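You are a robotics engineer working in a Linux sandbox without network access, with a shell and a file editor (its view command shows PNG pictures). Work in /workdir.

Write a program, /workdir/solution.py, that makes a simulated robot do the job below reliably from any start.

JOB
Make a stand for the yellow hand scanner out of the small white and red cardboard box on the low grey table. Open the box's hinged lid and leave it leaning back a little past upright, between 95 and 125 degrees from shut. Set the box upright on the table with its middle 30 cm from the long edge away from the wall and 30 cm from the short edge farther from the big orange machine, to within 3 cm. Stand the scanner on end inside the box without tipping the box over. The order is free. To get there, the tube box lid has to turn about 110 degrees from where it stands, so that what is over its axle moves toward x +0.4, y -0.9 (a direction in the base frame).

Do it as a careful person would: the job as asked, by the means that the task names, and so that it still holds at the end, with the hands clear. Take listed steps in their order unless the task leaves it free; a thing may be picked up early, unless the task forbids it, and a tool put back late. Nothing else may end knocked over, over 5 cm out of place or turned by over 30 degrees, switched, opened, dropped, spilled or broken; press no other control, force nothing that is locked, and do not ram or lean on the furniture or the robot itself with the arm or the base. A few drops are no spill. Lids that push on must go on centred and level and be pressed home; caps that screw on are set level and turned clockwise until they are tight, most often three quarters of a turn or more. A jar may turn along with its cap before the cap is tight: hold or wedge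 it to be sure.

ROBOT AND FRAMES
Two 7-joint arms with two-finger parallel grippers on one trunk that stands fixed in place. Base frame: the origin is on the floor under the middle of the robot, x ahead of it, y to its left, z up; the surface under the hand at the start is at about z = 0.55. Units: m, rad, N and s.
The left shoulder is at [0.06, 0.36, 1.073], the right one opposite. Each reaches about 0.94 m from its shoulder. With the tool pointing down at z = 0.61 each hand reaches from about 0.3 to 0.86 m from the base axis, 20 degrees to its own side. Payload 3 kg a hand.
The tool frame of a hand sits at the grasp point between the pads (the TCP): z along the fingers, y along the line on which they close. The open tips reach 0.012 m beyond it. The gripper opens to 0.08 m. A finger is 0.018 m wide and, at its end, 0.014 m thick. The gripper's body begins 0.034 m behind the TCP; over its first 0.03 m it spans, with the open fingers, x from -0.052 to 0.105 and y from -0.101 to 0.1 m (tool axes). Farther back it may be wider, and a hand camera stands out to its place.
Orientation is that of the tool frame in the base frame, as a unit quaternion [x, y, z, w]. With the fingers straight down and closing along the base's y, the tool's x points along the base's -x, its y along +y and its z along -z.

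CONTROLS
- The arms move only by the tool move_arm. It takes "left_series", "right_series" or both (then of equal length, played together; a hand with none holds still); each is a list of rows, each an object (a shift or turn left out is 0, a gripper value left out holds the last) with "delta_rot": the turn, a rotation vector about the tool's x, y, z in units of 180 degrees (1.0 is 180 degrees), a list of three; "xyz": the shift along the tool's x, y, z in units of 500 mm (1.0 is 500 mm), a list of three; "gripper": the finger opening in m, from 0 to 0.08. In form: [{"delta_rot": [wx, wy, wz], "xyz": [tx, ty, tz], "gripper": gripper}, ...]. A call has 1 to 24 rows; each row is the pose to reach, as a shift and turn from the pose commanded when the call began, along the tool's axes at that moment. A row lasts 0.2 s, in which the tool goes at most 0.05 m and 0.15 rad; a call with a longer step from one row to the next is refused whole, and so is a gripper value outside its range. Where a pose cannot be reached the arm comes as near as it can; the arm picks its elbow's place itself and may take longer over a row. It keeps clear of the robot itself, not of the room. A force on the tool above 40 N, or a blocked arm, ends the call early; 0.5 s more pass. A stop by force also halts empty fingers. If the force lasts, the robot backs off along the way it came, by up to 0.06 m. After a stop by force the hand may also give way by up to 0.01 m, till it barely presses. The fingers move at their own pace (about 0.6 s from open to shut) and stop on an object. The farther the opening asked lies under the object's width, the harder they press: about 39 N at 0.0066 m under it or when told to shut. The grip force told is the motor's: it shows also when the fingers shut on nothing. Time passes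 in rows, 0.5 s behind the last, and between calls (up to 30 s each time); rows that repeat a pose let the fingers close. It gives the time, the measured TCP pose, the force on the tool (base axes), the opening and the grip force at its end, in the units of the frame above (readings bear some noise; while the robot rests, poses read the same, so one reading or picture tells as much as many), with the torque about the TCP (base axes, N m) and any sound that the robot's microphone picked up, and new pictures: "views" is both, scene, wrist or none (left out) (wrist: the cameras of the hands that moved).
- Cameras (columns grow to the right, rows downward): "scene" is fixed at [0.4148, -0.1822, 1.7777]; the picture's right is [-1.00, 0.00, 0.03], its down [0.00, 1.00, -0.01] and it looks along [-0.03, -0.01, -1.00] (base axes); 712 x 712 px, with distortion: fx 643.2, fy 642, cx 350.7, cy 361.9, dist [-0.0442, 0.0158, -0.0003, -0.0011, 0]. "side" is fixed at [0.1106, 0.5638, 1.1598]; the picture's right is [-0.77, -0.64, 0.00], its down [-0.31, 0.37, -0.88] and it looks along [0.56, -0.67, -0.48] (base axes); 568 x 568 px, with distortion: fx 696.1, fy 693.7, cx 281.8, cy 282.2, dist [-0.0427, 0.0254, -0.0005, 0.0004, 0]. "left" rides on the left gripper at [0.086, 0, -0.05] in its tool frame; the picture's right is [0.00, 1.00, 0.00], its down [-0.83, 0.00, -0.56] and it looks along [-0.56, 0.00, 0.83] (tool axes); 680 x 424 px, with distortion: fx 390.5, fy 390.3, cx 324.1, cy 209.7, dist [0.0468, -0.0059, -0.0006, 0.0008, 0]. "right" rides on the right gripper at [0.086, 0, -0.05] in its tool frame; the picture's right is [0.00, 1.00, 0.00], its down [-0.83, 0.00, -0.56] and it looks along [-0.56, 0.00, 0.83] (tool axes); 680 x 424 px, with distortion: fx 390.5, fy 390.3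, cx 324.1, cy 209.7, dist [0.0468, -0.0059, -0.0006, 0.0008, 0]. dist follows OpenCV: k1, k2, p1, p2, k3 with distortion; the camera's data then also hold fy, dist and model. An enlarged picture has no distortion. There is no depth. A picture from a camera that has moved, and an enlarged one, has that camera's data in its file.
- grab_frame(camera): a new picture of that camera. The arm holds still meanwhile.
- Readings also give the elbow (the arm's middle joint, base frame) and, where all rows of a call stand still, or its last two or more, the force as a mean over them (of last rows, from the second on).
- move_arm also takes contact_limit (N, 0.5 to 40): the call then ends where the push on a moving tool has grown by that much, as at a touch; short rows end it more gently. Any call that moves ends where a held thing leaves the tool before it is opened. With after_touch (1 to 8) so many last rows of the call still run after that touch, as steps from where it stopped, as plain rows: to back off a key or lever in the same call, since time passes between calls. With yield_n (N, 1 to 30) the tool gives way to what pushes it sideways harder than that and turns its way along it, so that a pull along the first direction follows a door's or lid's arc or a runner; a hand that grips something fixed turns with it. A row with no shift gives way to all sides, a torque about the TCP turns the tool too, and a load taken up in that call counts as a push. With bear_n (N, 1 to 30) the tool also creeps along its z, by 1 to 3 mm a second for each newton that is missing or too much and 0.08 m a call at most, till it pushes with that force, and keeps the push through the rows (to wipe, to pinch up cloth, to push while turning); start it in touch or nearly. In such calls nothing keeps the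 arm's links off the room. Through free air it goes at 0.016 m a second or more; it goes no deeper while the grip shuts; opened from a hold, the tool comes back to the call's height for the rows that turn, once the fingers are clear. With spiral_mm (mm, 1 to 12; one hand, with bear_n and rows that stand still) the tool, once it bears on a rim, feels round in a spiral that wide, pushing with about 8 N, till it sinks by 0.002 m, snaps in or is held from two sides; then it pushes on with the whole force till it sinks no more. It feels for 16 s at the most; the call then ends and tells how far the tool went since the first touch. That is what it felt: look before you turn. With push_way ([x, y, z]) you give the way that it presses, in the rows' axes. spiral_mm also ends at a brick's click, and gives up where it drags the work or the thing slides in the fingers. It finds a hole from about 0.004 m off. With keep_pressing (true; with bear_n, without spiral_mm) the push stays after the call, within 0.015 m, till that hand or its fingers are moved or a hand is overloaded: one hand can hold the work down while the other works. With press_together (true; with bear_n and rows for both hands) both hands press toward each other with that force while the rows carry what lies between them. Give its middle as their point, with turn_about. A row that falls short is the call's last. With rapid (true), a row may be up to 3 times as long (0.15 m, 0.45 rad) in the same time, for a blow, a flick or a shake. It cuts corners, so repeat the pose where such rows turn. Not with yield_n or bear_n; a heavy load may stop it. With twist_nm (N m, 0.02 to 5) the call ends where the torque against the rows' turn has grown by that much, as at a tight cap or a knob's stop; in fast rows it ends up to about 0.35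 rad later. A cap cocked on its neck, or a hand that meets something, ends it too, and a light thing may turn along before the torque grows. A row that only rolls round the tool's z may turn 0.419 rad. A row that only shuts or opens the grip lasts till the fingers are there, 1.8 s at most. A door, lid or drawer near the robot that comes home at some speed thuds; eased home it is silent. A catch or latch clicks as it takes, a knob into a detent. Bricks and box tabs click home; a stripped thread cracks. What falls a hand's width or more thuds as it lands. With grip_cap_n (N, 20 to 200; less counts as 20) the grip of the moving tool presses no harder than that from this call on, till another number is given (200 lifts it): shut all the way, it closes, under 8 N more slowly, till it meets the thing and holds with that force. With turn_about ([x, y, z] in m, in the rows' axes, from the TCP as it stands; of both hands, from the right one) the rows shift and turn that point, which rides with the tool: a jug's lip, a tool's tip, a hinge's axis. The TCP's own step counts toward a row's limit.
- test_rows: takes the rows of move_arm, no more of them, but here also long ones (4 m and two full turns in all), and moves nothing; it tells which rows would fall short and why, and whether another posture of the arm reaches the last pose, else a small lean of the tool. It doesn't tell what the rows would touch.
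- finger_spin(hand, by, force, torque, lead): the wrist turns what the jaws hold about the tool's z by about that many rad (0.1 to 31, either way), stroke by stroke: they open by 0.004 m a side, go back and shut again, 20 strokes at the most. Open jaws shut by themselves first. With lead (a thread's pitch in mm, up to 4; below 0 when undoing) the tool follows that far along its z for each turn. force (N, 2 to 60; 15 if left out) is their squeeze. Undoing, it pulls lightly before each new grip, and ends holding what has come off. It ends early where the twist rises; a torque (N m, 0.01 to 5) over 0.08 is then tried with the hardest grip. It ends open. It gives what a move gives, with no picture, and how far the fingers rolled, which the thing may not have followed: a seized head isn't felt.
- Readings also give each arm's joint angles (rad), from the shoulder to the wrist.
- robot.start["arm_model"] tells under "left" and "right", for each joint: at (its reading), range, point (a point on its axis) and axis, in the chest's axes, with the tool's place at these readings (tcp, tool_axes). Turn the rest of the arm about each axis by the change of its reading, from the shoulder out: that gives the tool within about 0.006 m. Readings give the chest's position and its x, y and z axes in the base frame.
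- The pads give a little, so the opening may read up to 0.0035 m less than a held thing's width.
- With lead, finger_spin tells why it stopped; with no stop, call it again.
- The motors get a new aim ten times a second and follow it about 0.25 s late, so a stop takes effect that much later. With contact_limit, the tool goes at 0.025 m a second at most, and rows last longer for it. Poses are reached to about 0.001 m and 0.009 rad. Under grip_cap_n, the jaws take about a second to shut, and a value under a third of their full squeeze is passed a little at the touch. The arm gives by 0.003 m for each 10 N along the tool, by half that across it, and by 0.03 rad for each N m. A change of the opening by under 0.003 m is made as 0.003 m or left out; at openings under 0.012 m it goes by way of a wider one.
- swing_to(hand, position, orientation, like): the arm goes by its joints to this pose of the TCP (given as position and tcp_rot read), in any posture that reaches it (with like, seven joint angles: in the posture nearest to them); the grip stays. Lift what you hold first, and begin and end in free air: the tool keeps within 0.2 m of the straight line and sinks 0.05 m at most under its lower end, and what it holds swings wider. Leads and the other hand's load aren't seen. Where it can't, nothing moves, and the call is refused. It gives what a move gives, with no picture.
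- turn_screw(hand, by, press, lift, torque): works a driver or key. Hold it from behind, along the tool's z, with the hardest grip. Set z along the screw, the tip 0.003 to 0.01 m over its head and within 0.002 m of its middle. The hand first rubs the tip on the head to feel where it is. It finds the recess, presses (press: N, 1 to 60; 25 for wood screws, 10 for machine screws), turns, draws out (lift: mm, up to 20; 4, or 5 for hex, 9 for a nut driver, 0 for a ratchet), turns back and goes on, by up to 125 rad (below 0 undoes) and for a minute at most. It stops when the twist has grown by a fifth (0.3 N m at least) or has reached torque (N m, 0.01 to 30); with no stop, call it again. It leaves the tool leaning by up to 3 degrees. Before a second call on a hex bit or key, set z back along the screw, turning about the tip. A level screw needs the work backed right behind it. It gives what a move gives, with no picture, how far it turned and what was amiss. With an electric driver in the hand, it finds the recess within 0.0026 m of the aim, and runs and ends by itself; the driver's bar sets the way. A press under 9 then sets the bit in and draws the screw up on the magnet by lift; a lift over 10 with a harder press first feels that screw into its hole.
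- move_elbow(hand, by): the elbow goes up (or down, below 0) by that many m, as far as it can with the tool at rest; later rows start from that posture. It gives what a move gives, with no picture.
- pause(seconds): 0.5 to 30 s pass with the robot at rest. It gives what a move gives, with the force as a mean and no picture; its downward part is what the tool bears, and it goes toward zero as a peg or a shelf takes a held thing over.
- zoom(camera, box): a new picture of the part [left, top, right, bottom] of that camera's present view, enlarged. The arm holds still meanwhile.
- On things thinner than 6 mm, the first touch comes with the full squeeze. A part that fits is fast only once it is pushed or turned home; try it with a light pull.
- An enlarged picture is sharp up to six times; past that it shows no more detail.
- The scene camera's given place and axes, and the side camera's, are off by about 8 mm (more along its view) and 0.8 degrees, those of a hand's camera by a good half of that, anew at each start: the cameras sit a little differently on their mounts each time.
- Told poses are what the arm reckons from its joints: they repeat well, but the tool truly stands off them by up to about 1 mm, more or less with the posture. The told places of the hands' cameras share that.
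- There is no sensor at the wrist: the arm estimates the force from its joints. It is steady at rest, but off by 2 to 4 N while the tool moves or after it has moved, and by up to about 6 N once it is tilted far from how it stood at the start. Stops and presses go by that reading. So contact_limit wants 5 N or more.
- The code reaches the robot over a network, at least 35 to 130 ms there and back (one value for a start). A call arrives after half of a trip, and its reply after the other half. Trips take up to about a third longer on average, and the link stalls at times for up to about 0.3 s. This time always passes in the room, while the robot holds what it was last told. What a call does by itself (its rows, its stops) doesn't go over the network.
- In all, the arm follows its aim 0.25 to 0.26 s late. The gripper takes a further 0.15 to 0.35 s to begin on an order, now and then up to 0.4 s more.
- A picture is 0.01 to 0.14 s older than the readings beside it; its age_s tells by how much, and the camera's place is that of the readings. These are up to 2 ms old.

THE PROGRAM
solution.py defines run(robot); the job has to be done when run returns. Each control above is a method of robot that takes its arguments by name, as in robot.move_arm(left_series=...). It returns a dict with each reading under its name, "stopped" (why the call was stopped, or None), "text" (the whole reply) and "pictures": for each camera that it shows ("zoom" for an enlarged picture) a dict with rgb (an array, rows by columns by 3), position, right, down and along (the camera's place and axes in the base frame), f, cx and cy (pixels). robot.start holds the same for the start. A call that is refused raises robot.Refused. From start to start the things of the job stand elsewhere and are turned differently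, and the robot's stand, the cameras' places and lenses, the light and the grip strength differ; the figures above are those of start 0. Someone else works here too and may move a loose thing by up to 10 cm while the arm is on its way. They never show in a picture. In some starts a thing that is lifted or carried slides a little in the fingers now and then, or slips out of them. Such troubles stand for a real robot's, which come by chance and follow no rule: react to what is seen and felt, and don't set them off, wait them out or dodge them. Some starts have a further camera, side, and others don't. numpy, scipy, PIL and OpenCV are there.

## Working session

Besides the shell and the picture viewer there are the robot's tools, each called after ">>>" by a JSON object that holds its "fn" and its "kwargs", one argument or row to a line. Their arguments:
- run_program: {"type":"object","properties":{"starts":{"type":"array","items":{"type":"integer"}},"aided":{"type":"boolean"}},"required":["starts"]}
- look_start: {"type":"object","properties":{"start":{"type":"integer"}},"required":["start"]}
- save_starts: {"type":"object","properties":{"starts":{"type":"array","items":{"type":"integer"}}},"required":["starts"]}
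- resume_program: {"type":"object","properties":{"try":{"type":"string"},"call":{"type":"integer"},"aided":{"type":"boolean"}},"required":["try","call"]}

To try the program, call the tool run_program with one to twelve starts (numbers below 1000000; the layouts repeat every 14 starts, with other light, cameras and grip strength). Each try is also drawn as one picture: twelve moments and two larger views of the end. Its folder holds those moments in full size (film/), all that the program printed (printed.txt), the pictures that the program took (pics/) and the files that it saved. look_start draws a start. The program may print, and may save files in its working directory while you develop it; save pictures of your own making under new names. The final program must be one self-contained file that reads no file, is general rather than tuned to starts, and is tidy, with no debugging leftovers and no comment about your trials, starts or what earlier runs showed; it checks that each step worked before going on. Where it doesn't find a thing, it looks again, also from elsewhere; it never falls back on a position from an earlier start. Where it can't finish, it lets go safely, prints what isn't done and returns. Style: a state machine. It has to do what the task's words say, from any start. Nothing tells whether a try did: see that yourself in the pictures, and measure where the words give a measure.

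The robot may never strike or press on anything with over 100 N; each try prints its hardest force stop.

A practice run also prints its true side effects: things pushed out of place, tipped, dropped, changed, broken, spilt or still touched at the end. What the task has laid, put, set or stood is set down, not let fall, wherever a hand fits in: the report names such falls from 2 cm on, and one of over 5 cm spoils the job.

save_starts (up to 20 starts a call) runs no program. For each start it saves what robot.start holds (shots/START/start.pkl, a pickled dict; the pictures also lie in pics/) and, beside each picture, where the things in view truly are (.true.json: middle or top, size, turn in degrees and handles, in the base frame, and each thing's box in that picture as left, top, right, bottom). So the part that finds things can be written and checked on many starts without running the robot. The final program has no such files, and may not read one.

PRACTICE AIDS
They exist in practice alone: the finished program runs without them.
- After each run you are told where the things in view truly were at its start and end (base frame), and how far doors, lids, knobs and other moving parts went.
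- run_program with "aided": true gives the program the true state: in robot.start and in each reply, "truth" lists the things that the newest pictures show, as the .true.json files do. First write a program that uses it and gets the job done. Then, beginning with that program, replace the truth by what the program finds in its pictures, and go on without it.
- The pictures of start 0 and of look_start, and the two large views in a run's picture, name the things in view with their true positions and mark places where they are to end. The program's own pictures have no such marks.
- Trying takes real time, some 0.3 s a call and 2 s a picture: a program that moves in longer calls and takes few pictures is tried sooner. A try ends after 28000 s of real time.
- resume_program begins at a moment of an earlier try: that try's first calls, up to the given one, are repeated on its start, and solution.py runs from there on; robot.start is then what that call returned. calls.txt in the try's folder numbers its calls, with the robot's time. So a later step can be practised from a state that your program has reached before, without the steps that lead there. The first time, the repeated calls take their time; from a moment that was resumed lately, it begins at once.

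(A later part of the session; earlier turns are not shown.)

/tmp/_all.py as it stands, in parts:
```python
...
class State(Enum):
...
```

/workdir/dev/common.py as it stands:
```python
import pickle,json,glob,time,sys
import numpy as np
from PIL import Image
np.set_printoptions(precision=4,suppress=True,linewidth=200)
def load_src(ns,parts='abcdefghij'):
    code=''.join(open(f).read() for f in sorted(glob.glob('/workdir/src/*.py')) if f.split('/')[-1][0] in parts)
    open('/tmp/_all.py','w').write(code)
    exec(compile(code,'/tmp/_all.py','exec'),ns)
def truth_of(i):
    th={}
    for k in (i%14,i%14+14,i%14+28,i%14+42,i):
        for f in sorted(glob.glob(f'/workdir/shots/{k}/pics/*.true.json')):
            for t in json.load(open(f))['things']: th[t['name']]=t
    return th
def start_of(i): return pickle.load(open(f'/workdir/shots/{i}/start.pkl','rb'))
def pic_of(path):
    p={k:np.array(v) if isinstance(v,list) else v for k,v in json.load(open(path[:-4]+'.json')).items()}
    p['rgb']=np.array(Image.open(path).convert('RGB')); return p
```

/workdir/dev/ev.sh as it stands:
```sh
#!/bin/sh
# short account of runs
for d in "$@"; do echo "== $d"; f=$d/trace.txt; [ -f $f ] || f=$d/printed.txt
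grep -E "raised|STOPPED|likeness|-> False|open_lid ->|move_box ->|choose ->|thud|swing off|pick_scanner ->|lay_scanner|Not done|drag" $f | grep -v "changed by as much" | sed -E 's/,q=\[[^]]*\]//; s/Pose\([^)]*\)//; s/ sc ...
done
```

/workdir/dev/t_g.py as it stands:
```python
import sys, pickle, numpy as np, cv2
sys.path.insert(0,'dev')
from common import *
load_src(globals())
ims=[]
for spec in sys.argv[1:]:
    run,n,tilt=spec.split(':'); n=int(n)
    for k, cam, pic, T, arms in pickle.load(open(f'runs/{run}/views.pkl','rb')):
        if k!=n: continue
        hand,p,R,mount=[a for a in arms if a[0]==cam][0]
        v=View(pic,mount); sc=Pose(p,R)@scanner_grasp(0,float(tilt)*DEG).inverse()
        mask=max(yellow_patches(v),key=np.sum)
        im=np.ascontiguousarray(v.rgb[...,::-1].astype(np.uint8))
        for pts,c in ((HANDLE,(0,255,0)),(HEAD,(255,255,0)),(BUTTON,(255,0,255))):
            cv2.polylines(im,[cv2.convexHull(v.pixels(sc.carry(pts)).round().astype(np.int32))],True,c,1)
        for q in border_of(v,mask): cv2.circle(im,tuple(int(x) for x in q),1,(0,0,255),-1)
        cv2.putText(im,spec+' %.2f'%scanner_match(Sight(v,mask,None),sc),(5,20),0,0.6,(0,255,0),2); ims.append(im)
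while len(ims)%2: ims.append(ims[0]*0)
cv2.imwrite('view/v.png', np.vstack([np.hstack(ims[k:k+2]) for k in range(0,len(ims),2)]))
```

```bash
cd /workdir && cat > dev/sc.sh <<'E'
#!/bin/sh
# scanner part of a trace
awk '/choose -> State.PICK/{on=1} on' $1/trace.txt | grep -E "held|raised|STOPPED|choose|set_down|view_scanner|1 guesses|thud|check_grasp" | sed -E 's/,q=\[[^]]*\]//; s/TRUE box [^s]*sc/TRUE/; s/^ +//; s/State\.//; s/ t=[0-9.]+//; s/-> None //; s/: the force on the tool changed.*//; s/grasp p=.*TRUE/TRUE/; s/,z=\[[^]]*\]//g; s/ \([0-9.]+s\)//; s/find_held_scanner/held/' | cut -c1-${3:-170} | head -${2:-30}
E
chmod +x dev/sc.sh; for k in 4 6; do echo == $k; dev/sc.sh runs/011_start$k 17; done; echo == 7; dev/sc.sh runs/011_start7 48
```

```text
== 4
[62] choose -> PICK_SCANNER Plan(1.25,right,['Pose([-0.055  0.    -0.001],x=[0.927 0.    0.375])'])
best_scanner 1 views, 1 guesses: 0.968 Pose([0.3784 0.0682 0.568 ],x=[0.684 0.729 0.   ])
held 0.97 dp [ 1.1  0.1 -1.7] pitch -1.3 true dp [ 0.2  0.1 -0.3] nominal tilt 0
[72] check_grasp TRUE [0.378, 0.068, 0.608] yaw 47.0 tilt 0
held 0.91 dp [ 4.9  0.4 -1. ] pitch -17.1 true dp [-0.5 -0.2 -1.2] nominal tilt 90
[80] check_grasp TRUE [0.516, -0.224, 0.748] yaw 68.0 tilt 90
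held 0.85 dp [2.9 0.1 0.2] pitch -9.5 true dp [-5. -1.  1.] nominal tilt 90
[83] check_grasp TRUE [0.545, -0.163, 0.753] yaw 64.0 tilt 107
call 86 move_arm STOPPED stopped in row 14 (right hand): the arm was blocked (hand on something outside); the commanded pose is now the measured one
call 88 move_arm STOPPED stopped in row 2 (right hand): the arm was blocked; the commanded pose is now the measured one
[88] set_down Pose([ 0.5462 -0.1615  0.6282],x=[-0.001 -0.006 -1.   ])
[98] view_scanner Pose([ 0.4956 -0.1527  0.6225],x=[ 0.484  0.478 -0.732]) TRUE [0.497, -0.156, 0.623] yaw 44.0 tilt 133
[102] choose -> PICK_SCANNER Plan(0.91,right,['Pose([-0.055 -0.002 -0.003],x=[ 0.927 -0.375  0.   ])'])
best_scanner 1 views, 1 guesses: 0.803 Pose([ 0.4998 -0.1404  0.6225],x=[ 0.515  0.445 -0.732])
[108] pick_scanner raised the scanner has been moved
[117] view_scanner Pose([ 0.4973 -0.1548  0.623 ],x=[ 0.489  0.473 -0.733]) TRUE [0.497, -0.156, 0.623] yaw 44.0 tilt 133
[121] choose -> PICK_SCANNER Plan(1.16,right,['Pose([-0.055 -0.002 -0.003],x=[ 0.848 -0.53   0.   ])'])
== 6
[87] choose -> PICK_SCANNER Plan(0.84,right,['Pose([-0.055  0.    -0.001],x=[0.927 0.    0.375])'])
best_scanner 1 views, 1 guesses: 0.996 Pose([0.4169 0.0272 0.568 ],x=[-0.259 -0.966  0.   ])
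held 0.97 dp [ 0.9 -0.7 -1.9] pitch -1.4 true dp [-0.9  0.9  0.1] nominal tilt 0
[95] check_grasp TRUE [0.418, 0.028, 0.608] yaw -105.0 tilt 0
held 0.89 dp [ 3.9 -1.  -1.1] pitch -16.7 true dp [-1.4  1.  -0.5] nominal tilt 90
[101] check_grasp TRUE [0.575, -0.129, 0.749] yaw -49.0 tilt 90
held 0.89 dp [ 0.3  0.4 -0.3] pitch 0.2 true dp [-4.5  2.5  3.1] nominal tilt 90
[104] check_grasp TRUE [0.598, -0.067, 0.752] yaw 70.0 tilt 106
call 107 move_arm STOPPED stopped in row 14 (right hand)
[109] set_down Pose([ 0.5982 -0.0628  0.6299],x=[-0.     0.004 -1.   ])
[119] view_scanner Pose([ 0.5913 -0.0813  0.63  ],x=[ 0.148  0.43  -0.891]) TRUE [0.593, -0.081, 0.631] yaw 70.0 tilt 119
[123] choose -> PICK_SCANNER Plan(1.25,right,['Pose([-0.055  0.    -0.001],x=[0.707 0.    0.707])'])
[129] pick_scanner raised the scanner has been moved
[140] view_scanner Pose([ 0.591  -0.0816  0.6296],x=[ 0.145  0.429 -0.891]) TRUE [0.593, -0.081, 0.631] yaw 70.0 tilt 119
[144] choose -> PICK_SCANNER Plan(1.25,right,['Pose([-0.055  0.    -0.001],x=[0.707 0.    0.707])'])
[150] pick_scanner raised the scanner has been moved
[161] view_scanner Pose([ 0.5908 -0.0814  0.6296],x=[ 0.141  0.431 -0.891]) TRUE [0.593, -0.081, 0.631] yaw 70.0 tilt 119
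== 7
[103] choose -> PICK_SCANNER Plan(1.43,left,['Pose([-0.055  0.    -0.001],x=[0.99  0.    0.139])'])
best_scanner 1 views, 1 guesses: 0.978 Pose([0.5277 0.1345 0.568 ],x=[0.253 0.967 0.   ])
call 110 move_arm STOPPED stopped in row 5 (left hand): the held thing left the tool; the commanded pose is now the measured one
[110] pick_scanner raised the scanner did not come up
[115] view_scanner Pose([0.5277 0.1375 0.568 ],x=[0.252 0.968 0.   ]) TRUE [0.528, 0.137, 0.568] yaw 75.0 tilt 0
[119] choose -> PICK_SCANNER Plan(1.51,left,['Pose([-0.055  0.    -0.001],x=[0.99  0.    0.139])'])
best_scanner 1 views, 1 guesses: 0.981 Pose([0.5264 0.1343 0.568 ],x=[0.249 0.968 0.   ])
held 0.97 dp [ -0.5   1.1 -18. ] pitch -2.3 true dp [  3.5   0.  -20. ] nominal tilt 0
[127] check_grasp TRUE [0.527, 0.138, 0.588] yaw 76.0 tilt 0
call 130 swing_to STOPPED stopped (left hand): the held thing left the tool; the commanded pose is now the measured one
[130] stand_scanner raised the arm was stopped on its way
[137] view_scanner Pose([0.4491 0.0738 0.568 ],x=[0.033 0.999 0.   ]) TRUE [0.451, 0.074, 0.568] yaw 88.0 tilt 0
[141] choose -> MOVE_BOX Plan(0.22,left,['[0.6966 0.0323 0.55  ]', '0.000', '((0.05275, 0), 1.5707963267948966)', '0.010'])
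[156] view_scanner Pose([0.4502 0.0755 0.568 ],x=[0.028 1.    0.   ]) TRUE [0.451, 0.074, 0.568] yaw 88.0 tilt 0
[160] choose -> MOVE_BOX Plan(2.30,left,['[ 0.5973 -0.0508  0.55  ]', '-0.714', '((0.05275, 0), 1.5707963267948966)', '0.010'])
[175] view_scanner Pose([0.4497 0.0757 0.568 ],x=[0.028 1.    0.   ]) TRUE [0.451, 0.074, 0.568] yaw 88.0 tilt 0
[179] choose -> PICK_SCANNER Plan(2.04,left,['Pose([-0.055  0.    -0.001],x=[0.99  0.    0.139])'])
best_scanner 1 views, 1 guesses: 0.979 Pose([0.4492 0.0709 0.568 ],x=[0.029 1.    0.   ])
call 186 move_arm STOPPED stopped in row 5 (left hand): the held thing left the tool; the commanded pose is now the measured one
[186] pick_scanner raised the scanner did not come up
[189] check_grasp raised the scanner is not in the hand
[189] lay_scanner_aside raised the scanner is not in the hand
[194] view_scanner Pose([0.4488 0.0752 0.568 ],x=[0.015 1.    0.   ]) TRUE [0.449, 0.074, 0.568] yaw 89.0 tilt 0
[198] choose -> PICK_SCANNER Plan(2.02,left,['Pose([-0.055  0.    -0.001],x=[0.99  0.    0.139])'])
best_scanner 1 views, 1 guesses: 0.981 Pose([0.4486 0.0704 0.568 ],x=[0.021 1.    0.   ])
held 0.98 dp [-0.6  0.9  2.4] pitch -2.5 true dp [3.6 0.1 0.4] nominal tilt 0
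[206] check_grasp TRUE [0.449, 0.074, 0.608] yaw 89.0 tilt 0
held 0.79 dp [5.2 1.1 4.7] pitch -21.5 true dp [3.8 0.6 0.1] nominal tilt 90
[212] check_grasp TRUE [0.62, 0.038, 0.744] yaw 79.0 tilt 90
held 0.86 dp [-0.2 -0.3 -0.2] pitch -0.8 true dp [-3.  -1.1 -3.4] nominal tilt 90
[215] check_grasp TRUE [0.606, -0.034, 0.75] yaw -101.0 tilt 111
call 218 move_arm STOPPED stopped in row 13 (left hand)
[220] set_down Pose([ 0.6058 -0.0309  0.6303],x=[ 0.001  0.002 -1.   ])
[228] view_scanner Pose([ 0.6072 -0.0245  0.631 ],x=[-0.108 -0.436 -0.894]) TRUE [0.608, -0.025, 0.631] yaw -102.0 tilt 118
[232] choose -> PICK_SCANNER Plan(0.66,left,['Pose([-0.055  0.    -0.001],x=[0.848 0.    0.53 ])'])
[236] pick_scanner raised the scanner has been moved
```

```bash
cd /workdir && python3 dev/t_g.py 011_start4:80:22 011_start6:101:22 011_start7:212:8 011_start7:127:8
```

```text
(no output)
```

View /workdir/view/v.png

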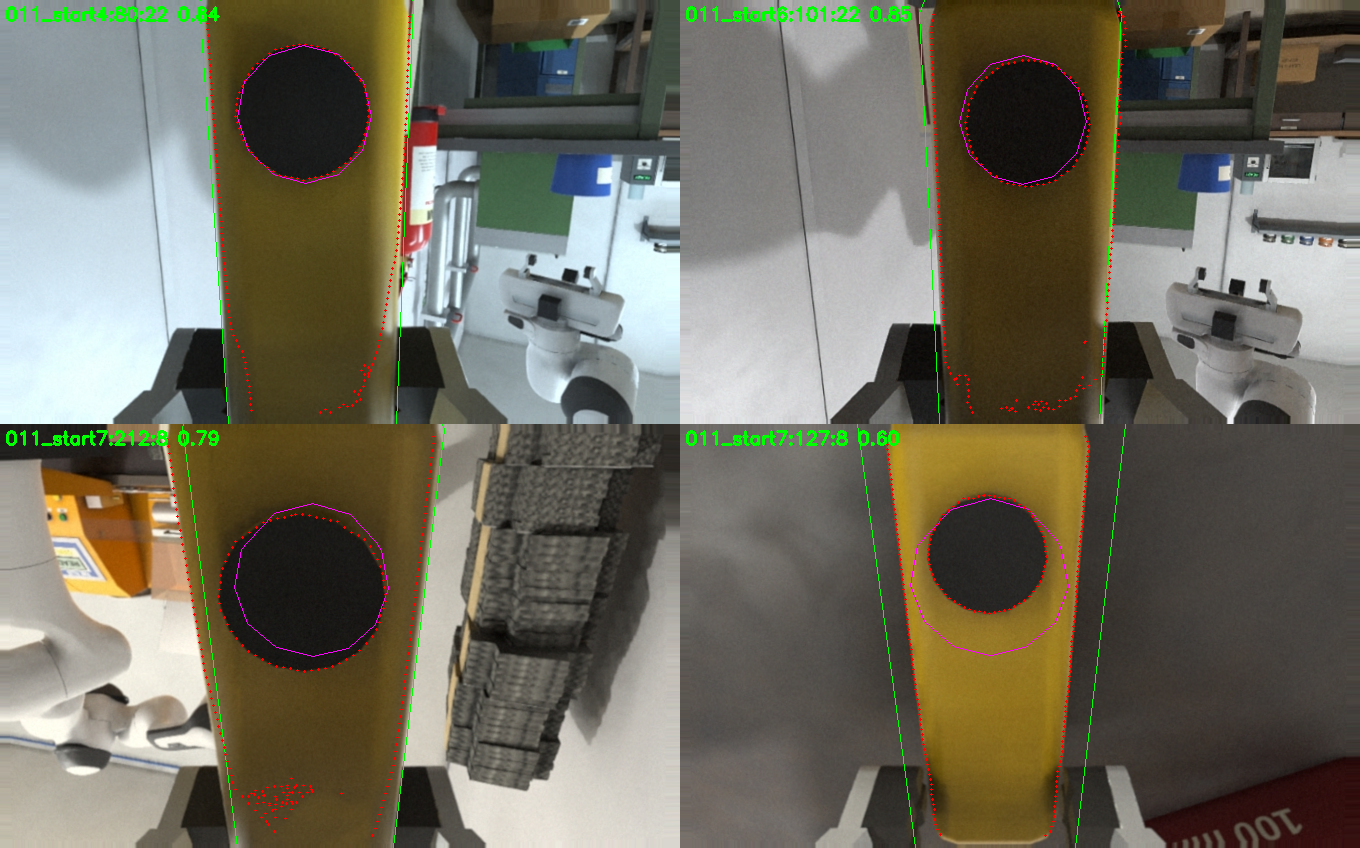

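```bash
cd /workdir && sed -n '104,131p' runs/011_start7/calls.txt | cut -c1-200 | tr '\n' ';'; echo; for k in 7 9 11 12; do dev/ev.sh runs/011_start$k | grep -E "==|MOVE|DRAG|move_box|STOP|raised|False m" | cut -c1-130 | head -12; done; dev/sc.sh runs/011_start11 22; ls runs/011_start7/film
```

```text
104 178.8 s swing_to;105 180.3 s swing_to;106 183.1 s move_arm;107 183.2 s grab_frame;108 186.2 s move_arm;109 187.8 s move_arm;110 189.4 s move_arm;111 190.7 s move_arm;112 193.5 s move_arm;113 195.1 s swing_to;114 196.7 s swing_to;115 196.8 s grab_frame;116 198.4 s swing_to;117 199.7 s swing_to;118 199.8 s grab_frame;119 200.1 s grab_frame;120 202.8 s swing_to;121 204.3 s swing_to;122 207.0 s move_arm;123 207.1 s grab_frame;124 210.2 s move_arm;125 212.3 s move_arm;126 213.9 s move_arm;127 214.0 s grab_frame;128 216.1 s swing_to;129 217.8 s swing_to;130 219.4 s swing_to;131 220.8 s move_arm;
== runs/011_start7
[26] open_lid raised the box has been moved
[56] choose -> MOVE_BOX Plan(2.85,right,['[ 0.5973 -0.0508  0.55  ]', '0.234', '((0.05275, 0), -1.5707963267948966)', '0.055']) (2
L0.994 L0.957 [69] move_box -> INSPECT  (31.1s)
call 110 move_arm STOPPED stopped in row 5 (left hand): the held thing left the tool; the commanded pose is now the measured one
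[110] pick_scanner raised the scanner did not come up
call 130 swing_to STOPPED stopped (left hand): the held thing left the tool; the commanded pose is now the measured one
[130] stand_scanner raised the arm was stopped on its way
[141] choose -> MOVE_BOX Plan(0.22,left,['[0.6966 0.0323 0.55  ]', '0.000', '((0.05275, 0), 1.5707963267948966)', '0.010']) (2.8s)
L0.988 L0.975 [153] move_box -> INSPECT  (23.3s)
[160] choose -> MOVE_BOX Plan(2.30,left,['[ 0.5973 -0.0508  0.55  ]', '-0.714', '((0.05275, 0), 1.5707963267948966)', '0.010']) (0
L0.971 L0.899 [172] move_box -> INSPECT  (22.9s)
== runs/011_start9
[103] spot_box -> False m=0.77 Box(0.4258,-0.1342,f=-97.9,lid=113.2) TRUE box [0.429, -0.134, 0.597] f=-98 tilt 0 lid 114.6
[119] choose -> MOVE_BOX Plan(1.70,right,['[ 0.6014 -0.1007  0.55  ]', '-0.284', '((0.012, 0.05475), 0)', '0.010']) (5.4s)
L0.999 L0.979 [132] move_box -> INSPECT  (29.3s)
== runs/011_start11
[42] choose -> MOVE_BOX Plan(2.18,left,['[ 0.6   -0.102  0.55 ]', '0.586', '((0.012, 0.05475), 0)', '0.010']) (3.5s)
L0.987 L0.843 [55] move_box -> INSPECT  (20.1s)
[66] pick_scanner raised the scanner has been moved
[74] choose -> MOVE_BOX Plan(0.27,left,['[ 0.4789 -0.0543  0.55  ]', '0.000', '((0.05275, 0), 1.5707963267948966)', '0.010']) (1.9
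L0.979 L0.942 [86] move_box -> INSPECT  (23.1s)
[160] choose -> MOVE_BOX Plan(1.46,right,['[ 0.6   -0.102  0.55 ]', '0.010', '((0.05275, 0), -1.5707963267948966)', '0.010']) (4.0
L0.935 L0.925 [172] move_box -> INSPECT  (25.6s)
== runs/011_start12
[26] open_lid raised the box has been moved
[54] choose -> MOVE_BOX Plan(1.46,right,['[ 0.65 -0.05  0.55]', '2.167', '((0.012, 0.05475), 0)', '0.010']) (6.7s)
L0.991 L0.969 [67] move_box -> INSPECT  (28.8s)
[62] choose -> PICK_SCANNER Plan(1.78,left,['Pose([-0.055  0.    -0.001],x=[0.99  0.    0.139])'])
best_scanner 1 views, 1 guesses: 0.412 Pose([0.6706 0.0804 0.568 ],x=[-0.41   0.912  0.   ])
[66] pick_scanner raised the scanner has been moved
[70] view_scanner Pose([0.6884 0.0411 0.568 ],x=[-0.404  0.915  0.   ]) TRUE [0.688, 0.042, 0.568] yaw 114.0 tilt 0
[74] choose -> MOVE_BOX Plan(0.27,left,['[ 0.4789 -0.0543  0.55  ]', '0.000', '((0.05275, 0), 1.5707963267948966)', '0.010'])
[89] view_scanner Pose([0.6879 0.0412 0.568 ],x=[-0.404  0.915  0.   ]) TRUE [0.688, 0.042, 0.568] yaw 114.0 tilt 0
[95] choose -> INSPECT Plan(5.03,right,['Pose([-0.055  0.    -0.001],x=[0.966 0.    0.259])'])
[119] view_scanner Pose([0.6872 0.0419 0.568 ],x=[-0.405  0.914  0.   ]) TRUE [0.688, 0.042, 0.568] yaw 114.0 tilt 0
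[127] choose -> PICK_SCANNER Plan(4.52,right,['Pose([-0.055  0.    -0.001],x=[0.966 0.    0.259])'])
best_scanner 1 views, 1 guesses: 0.968 Pose([0.6879 0.0399 0.568 ],x=[-0.405  0.914  0.   ])
held 0.97 dp [ 0.8 -0.   1.6] pitch -3.4 true dp [ 2.2 -0.2 -0.9] nominal tilt 0
[141] check_grasp TRUE [0.687, 0.042, 0.607] yaw 114.0 tilt 0
held 0.97 dp [1.  0.2 1.9] pitch -3.0 true dp [ 1.9 -0.4 -0.7] nominal tilt 0
[145] check_grasp TRUE [0.6, 0.145, 0.813] yaw 90.0 tilt 0
call 147 move_arm STOPPED stopped in row 19 (right hand)
[149] set_down Pose([0.5995 0.1427 0.5688],x=[-0.003  1.     0.003])
[152] view_scanner Pose([0.5998 0.145  0.568 ],x=[-0.  1.  0.]) TRUE [0.6, 0.145, 0.568] yaw 90.0 tilt 0
[160] choose -> MOVE_BOX Plan(1.46,right,['[ 0.6   -0.102  0.55 ]', '0.010', '((0.05275, 0), -1.5707963267948966)', '0.010'])
[177] view_scanner Pose([0.5991 0.1453 0.568 ],x=[-0.005  1.     0.   ]) TRUE [0.6, 0.145, 0.568] yaw 90.0 tilt 0
[187] choose -> INSPECT Plan(1.27,left,['Pose([-0.055  0.    -0.001],x=[0.927 0.    0.375])'])
[192] view_scanner Pose([0.5998 0.1445 0.568 ],x=[-0.001  1.     0.   ]) TRUE [0.6, 0.145, 0.568] yaw 90.0 tilt 0
[196] choose -> PICK_SCANNER Plan(0.62,left,['Pose([-0.055  0.    -0.001],x=[0.927 0.    0.375])'])
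00_0s.png
01_20s.png
02_41s.png
03_67s.png
04_93s.png
05_111s.png
06_147s.png
07_173s.png
08_216s.png
09_275s.png
10_324s.png
11_383s.png
```

```bash
cd /workdir && for k in 9 6 8; do echo == $k; awk '/choose -> State.MOVE_BOX/{exit} 1' runs/011_start$k/trace.txt | grep -E "spot_box|choose|raised|open_lid|drag_box|STOPPED" | sed -E 's/,q=\[[^]]*\]//; s/ sc \[.*//; s/^ +//; s/State\.//; s/ t=[0-9.]+//; s/spot_box -> //; s/: the force on the tool changed.*//; s/, 0.597\]/]/; s/tilt 0 //' | cut -c1-130 | tail -n +5; done
```

```text
== 9
[25] True m=0.98 Box(0.4281,-0.1685,f=-98.3,lid=0.0) TRUE box [0.427, -0.169] f=-98 lid -0.0
[26] choose -> OPEN_LID Plan(0.74,left,['0.175', 'False']) (0.6s)
[39] open_lid -> INSPECT  (21.7s)
[49] True m=0.97 Box(0.4282,-0.1535,f=-98.3,lid=16.5) TRUE box [0.428, -0.154] f=-98 lid 16.4
[50] choose -> OPEN_LID Plan(0.88,left,['0.175', 'False']) (0.6s)
[62] open_lid -> INSPECT  (24.4s)
[68] True m=0.92 Box(0.4299,-0.1331,f=-98.2,lid=94.5) TRUE box [0.429, -0.134] f=-98 lid 96.2
[69] choose -> OPEN_LID Plan(0.14,left,['0.698', 'False']) (0.1s)
[79] open_lid -> INSPECT  (15.2s)
[85] True m=0.96 Box(0.4297,-0.1334,f=-97.9,lid=112.1) TRUE box [0.429, -0.134] f=-98 lid 114.6
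[92] choose -> INSPECT Plan(2.43,right,['[ 0.6014 -0.1007  0.55  ]', '-3.184', '((0.05275, 0), 1.5707963267948966)', '0.010']) (16
[95] True m=0.95 Box(0.4326,-0.1331,f=-99.0,lid=113.1) TRUE box [0.429, -0.134] f=-98 lid 114.6
[98] True m=0.96 Box(0.4309,-0.1343,f=-98.5,lid=112.5) TRUE box [0.429, -0.134] f=-98 lid 114.6
[103] False m=0.77 Box(0.4258,-0.1342,f=-97.9,lid=113.2) TRUE box [0.429, -0.134] f=-98 lid 114.6
[108] True m=0.96 Box(0.4319,-0.1320,f=-98.7,lid=112.3) TRUE box [0.429, -0.134] f=-98 lid 114.6
[118] True m=0.97 Box(0.4301,-0.1327,f=-98.1,lid=113.2) TRUE box [0.429, -0.134] f=-98 lid 114.6
== 6
[21] True m=0.98 Box(0.6094,-0.2277,f=-105.8,lid=0.0) TRUE box [0.609, -0.227] f=-106 lid -0.0
[22] choose -> DRAG_BOX Plan(0.24,right,['[ 0.6355 -0.08    0.55  ]', '2.618', '0.000']) (1.2s)
[26] drag_box raised the box has been moved
[33] True m=0.97 Box(0.5307,-0.2136,f=-105.2,lid=0.0) TRUE box [0.531, -0.214] f=-105 lid -0.0
[34] choose -> DRAG_BOX Plan(0.34,right,['[ 0.5568 -0.0658  0.55  ]', '2.618', '0.000']) (0.6s)
call 39 move_arm STOPPED stopped in row 9 (right hand)
[41] drag_box -> INSPECT  (14.7s)
[47] True m=0.98 Box(0.5568,-0.0683,f=-105.0,lid=0.0) TRUE box [0.557, -0.068] f=-105 lid -0.0
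[48] choose -> OPEN_LID Plan(0.34,right,['0.698', 'False']) (0.8s)
[61] open_lid -> INSPECT  (24.9s)
[67] True m=0.97 Box(0.5609,-0.0531,f=-104.5,lid=106.3) TRUE box [0.562, -0.054] f=-105 lid 108.9
== 8
[23] True m=0.98 Box(0.3672,-0.2216,f=10.5,lid=0.0) TRUE box [0.367, -0.222] f=11 lid -0.0
[28] choose -> INSPECT Plan(0.41,right,['0.698', 'False']) (6.4s)
[31] True m=0.95 Box(0.3738,-0.2233,f=10.9,lid=0.0) TRUE box [0.367, -0.222] f=11 lid -0.0
[34] True m=0.96 Box(0.3671,-0.2273,f=10.8,lid=0.0) TRUE box [0.367, -0.222] f=11 lid -0.0
[37] True m=0.96 Box(0.3630,-0.2250,f=10.7,lid=0.0) TRUE box [0.367, -0.222] f=11 lid -0.0
[43] True m=0.98 Box(0.3667,-0.2213,f=10.7,lid=0.0) TRUE box [0.367, -0.222] f=11 lid -0.0
[44] choose -> OPEN_LID Plan(0.07,right,['0.698', 'False']) (0.1s)
[48] open_lid raised the box has been moved
[55] True m=0.98 Box(0.4277,-0.2299,f=11.4,lid=0.0) TRUE box [0.428, -0.231] f=12 lid -0.0
[56] choose -> OPEN_LID Plan(0.08,right,['0.698', 'False']) (0.1s)
[67] open_lid -> INSPECT  (25.2s)
[77] True m=0.97 Box(0.4109,-0.2329,f=11.5,lid=105.3) TRUE box [0.412, -0.233] f=11 lid 108.1
```

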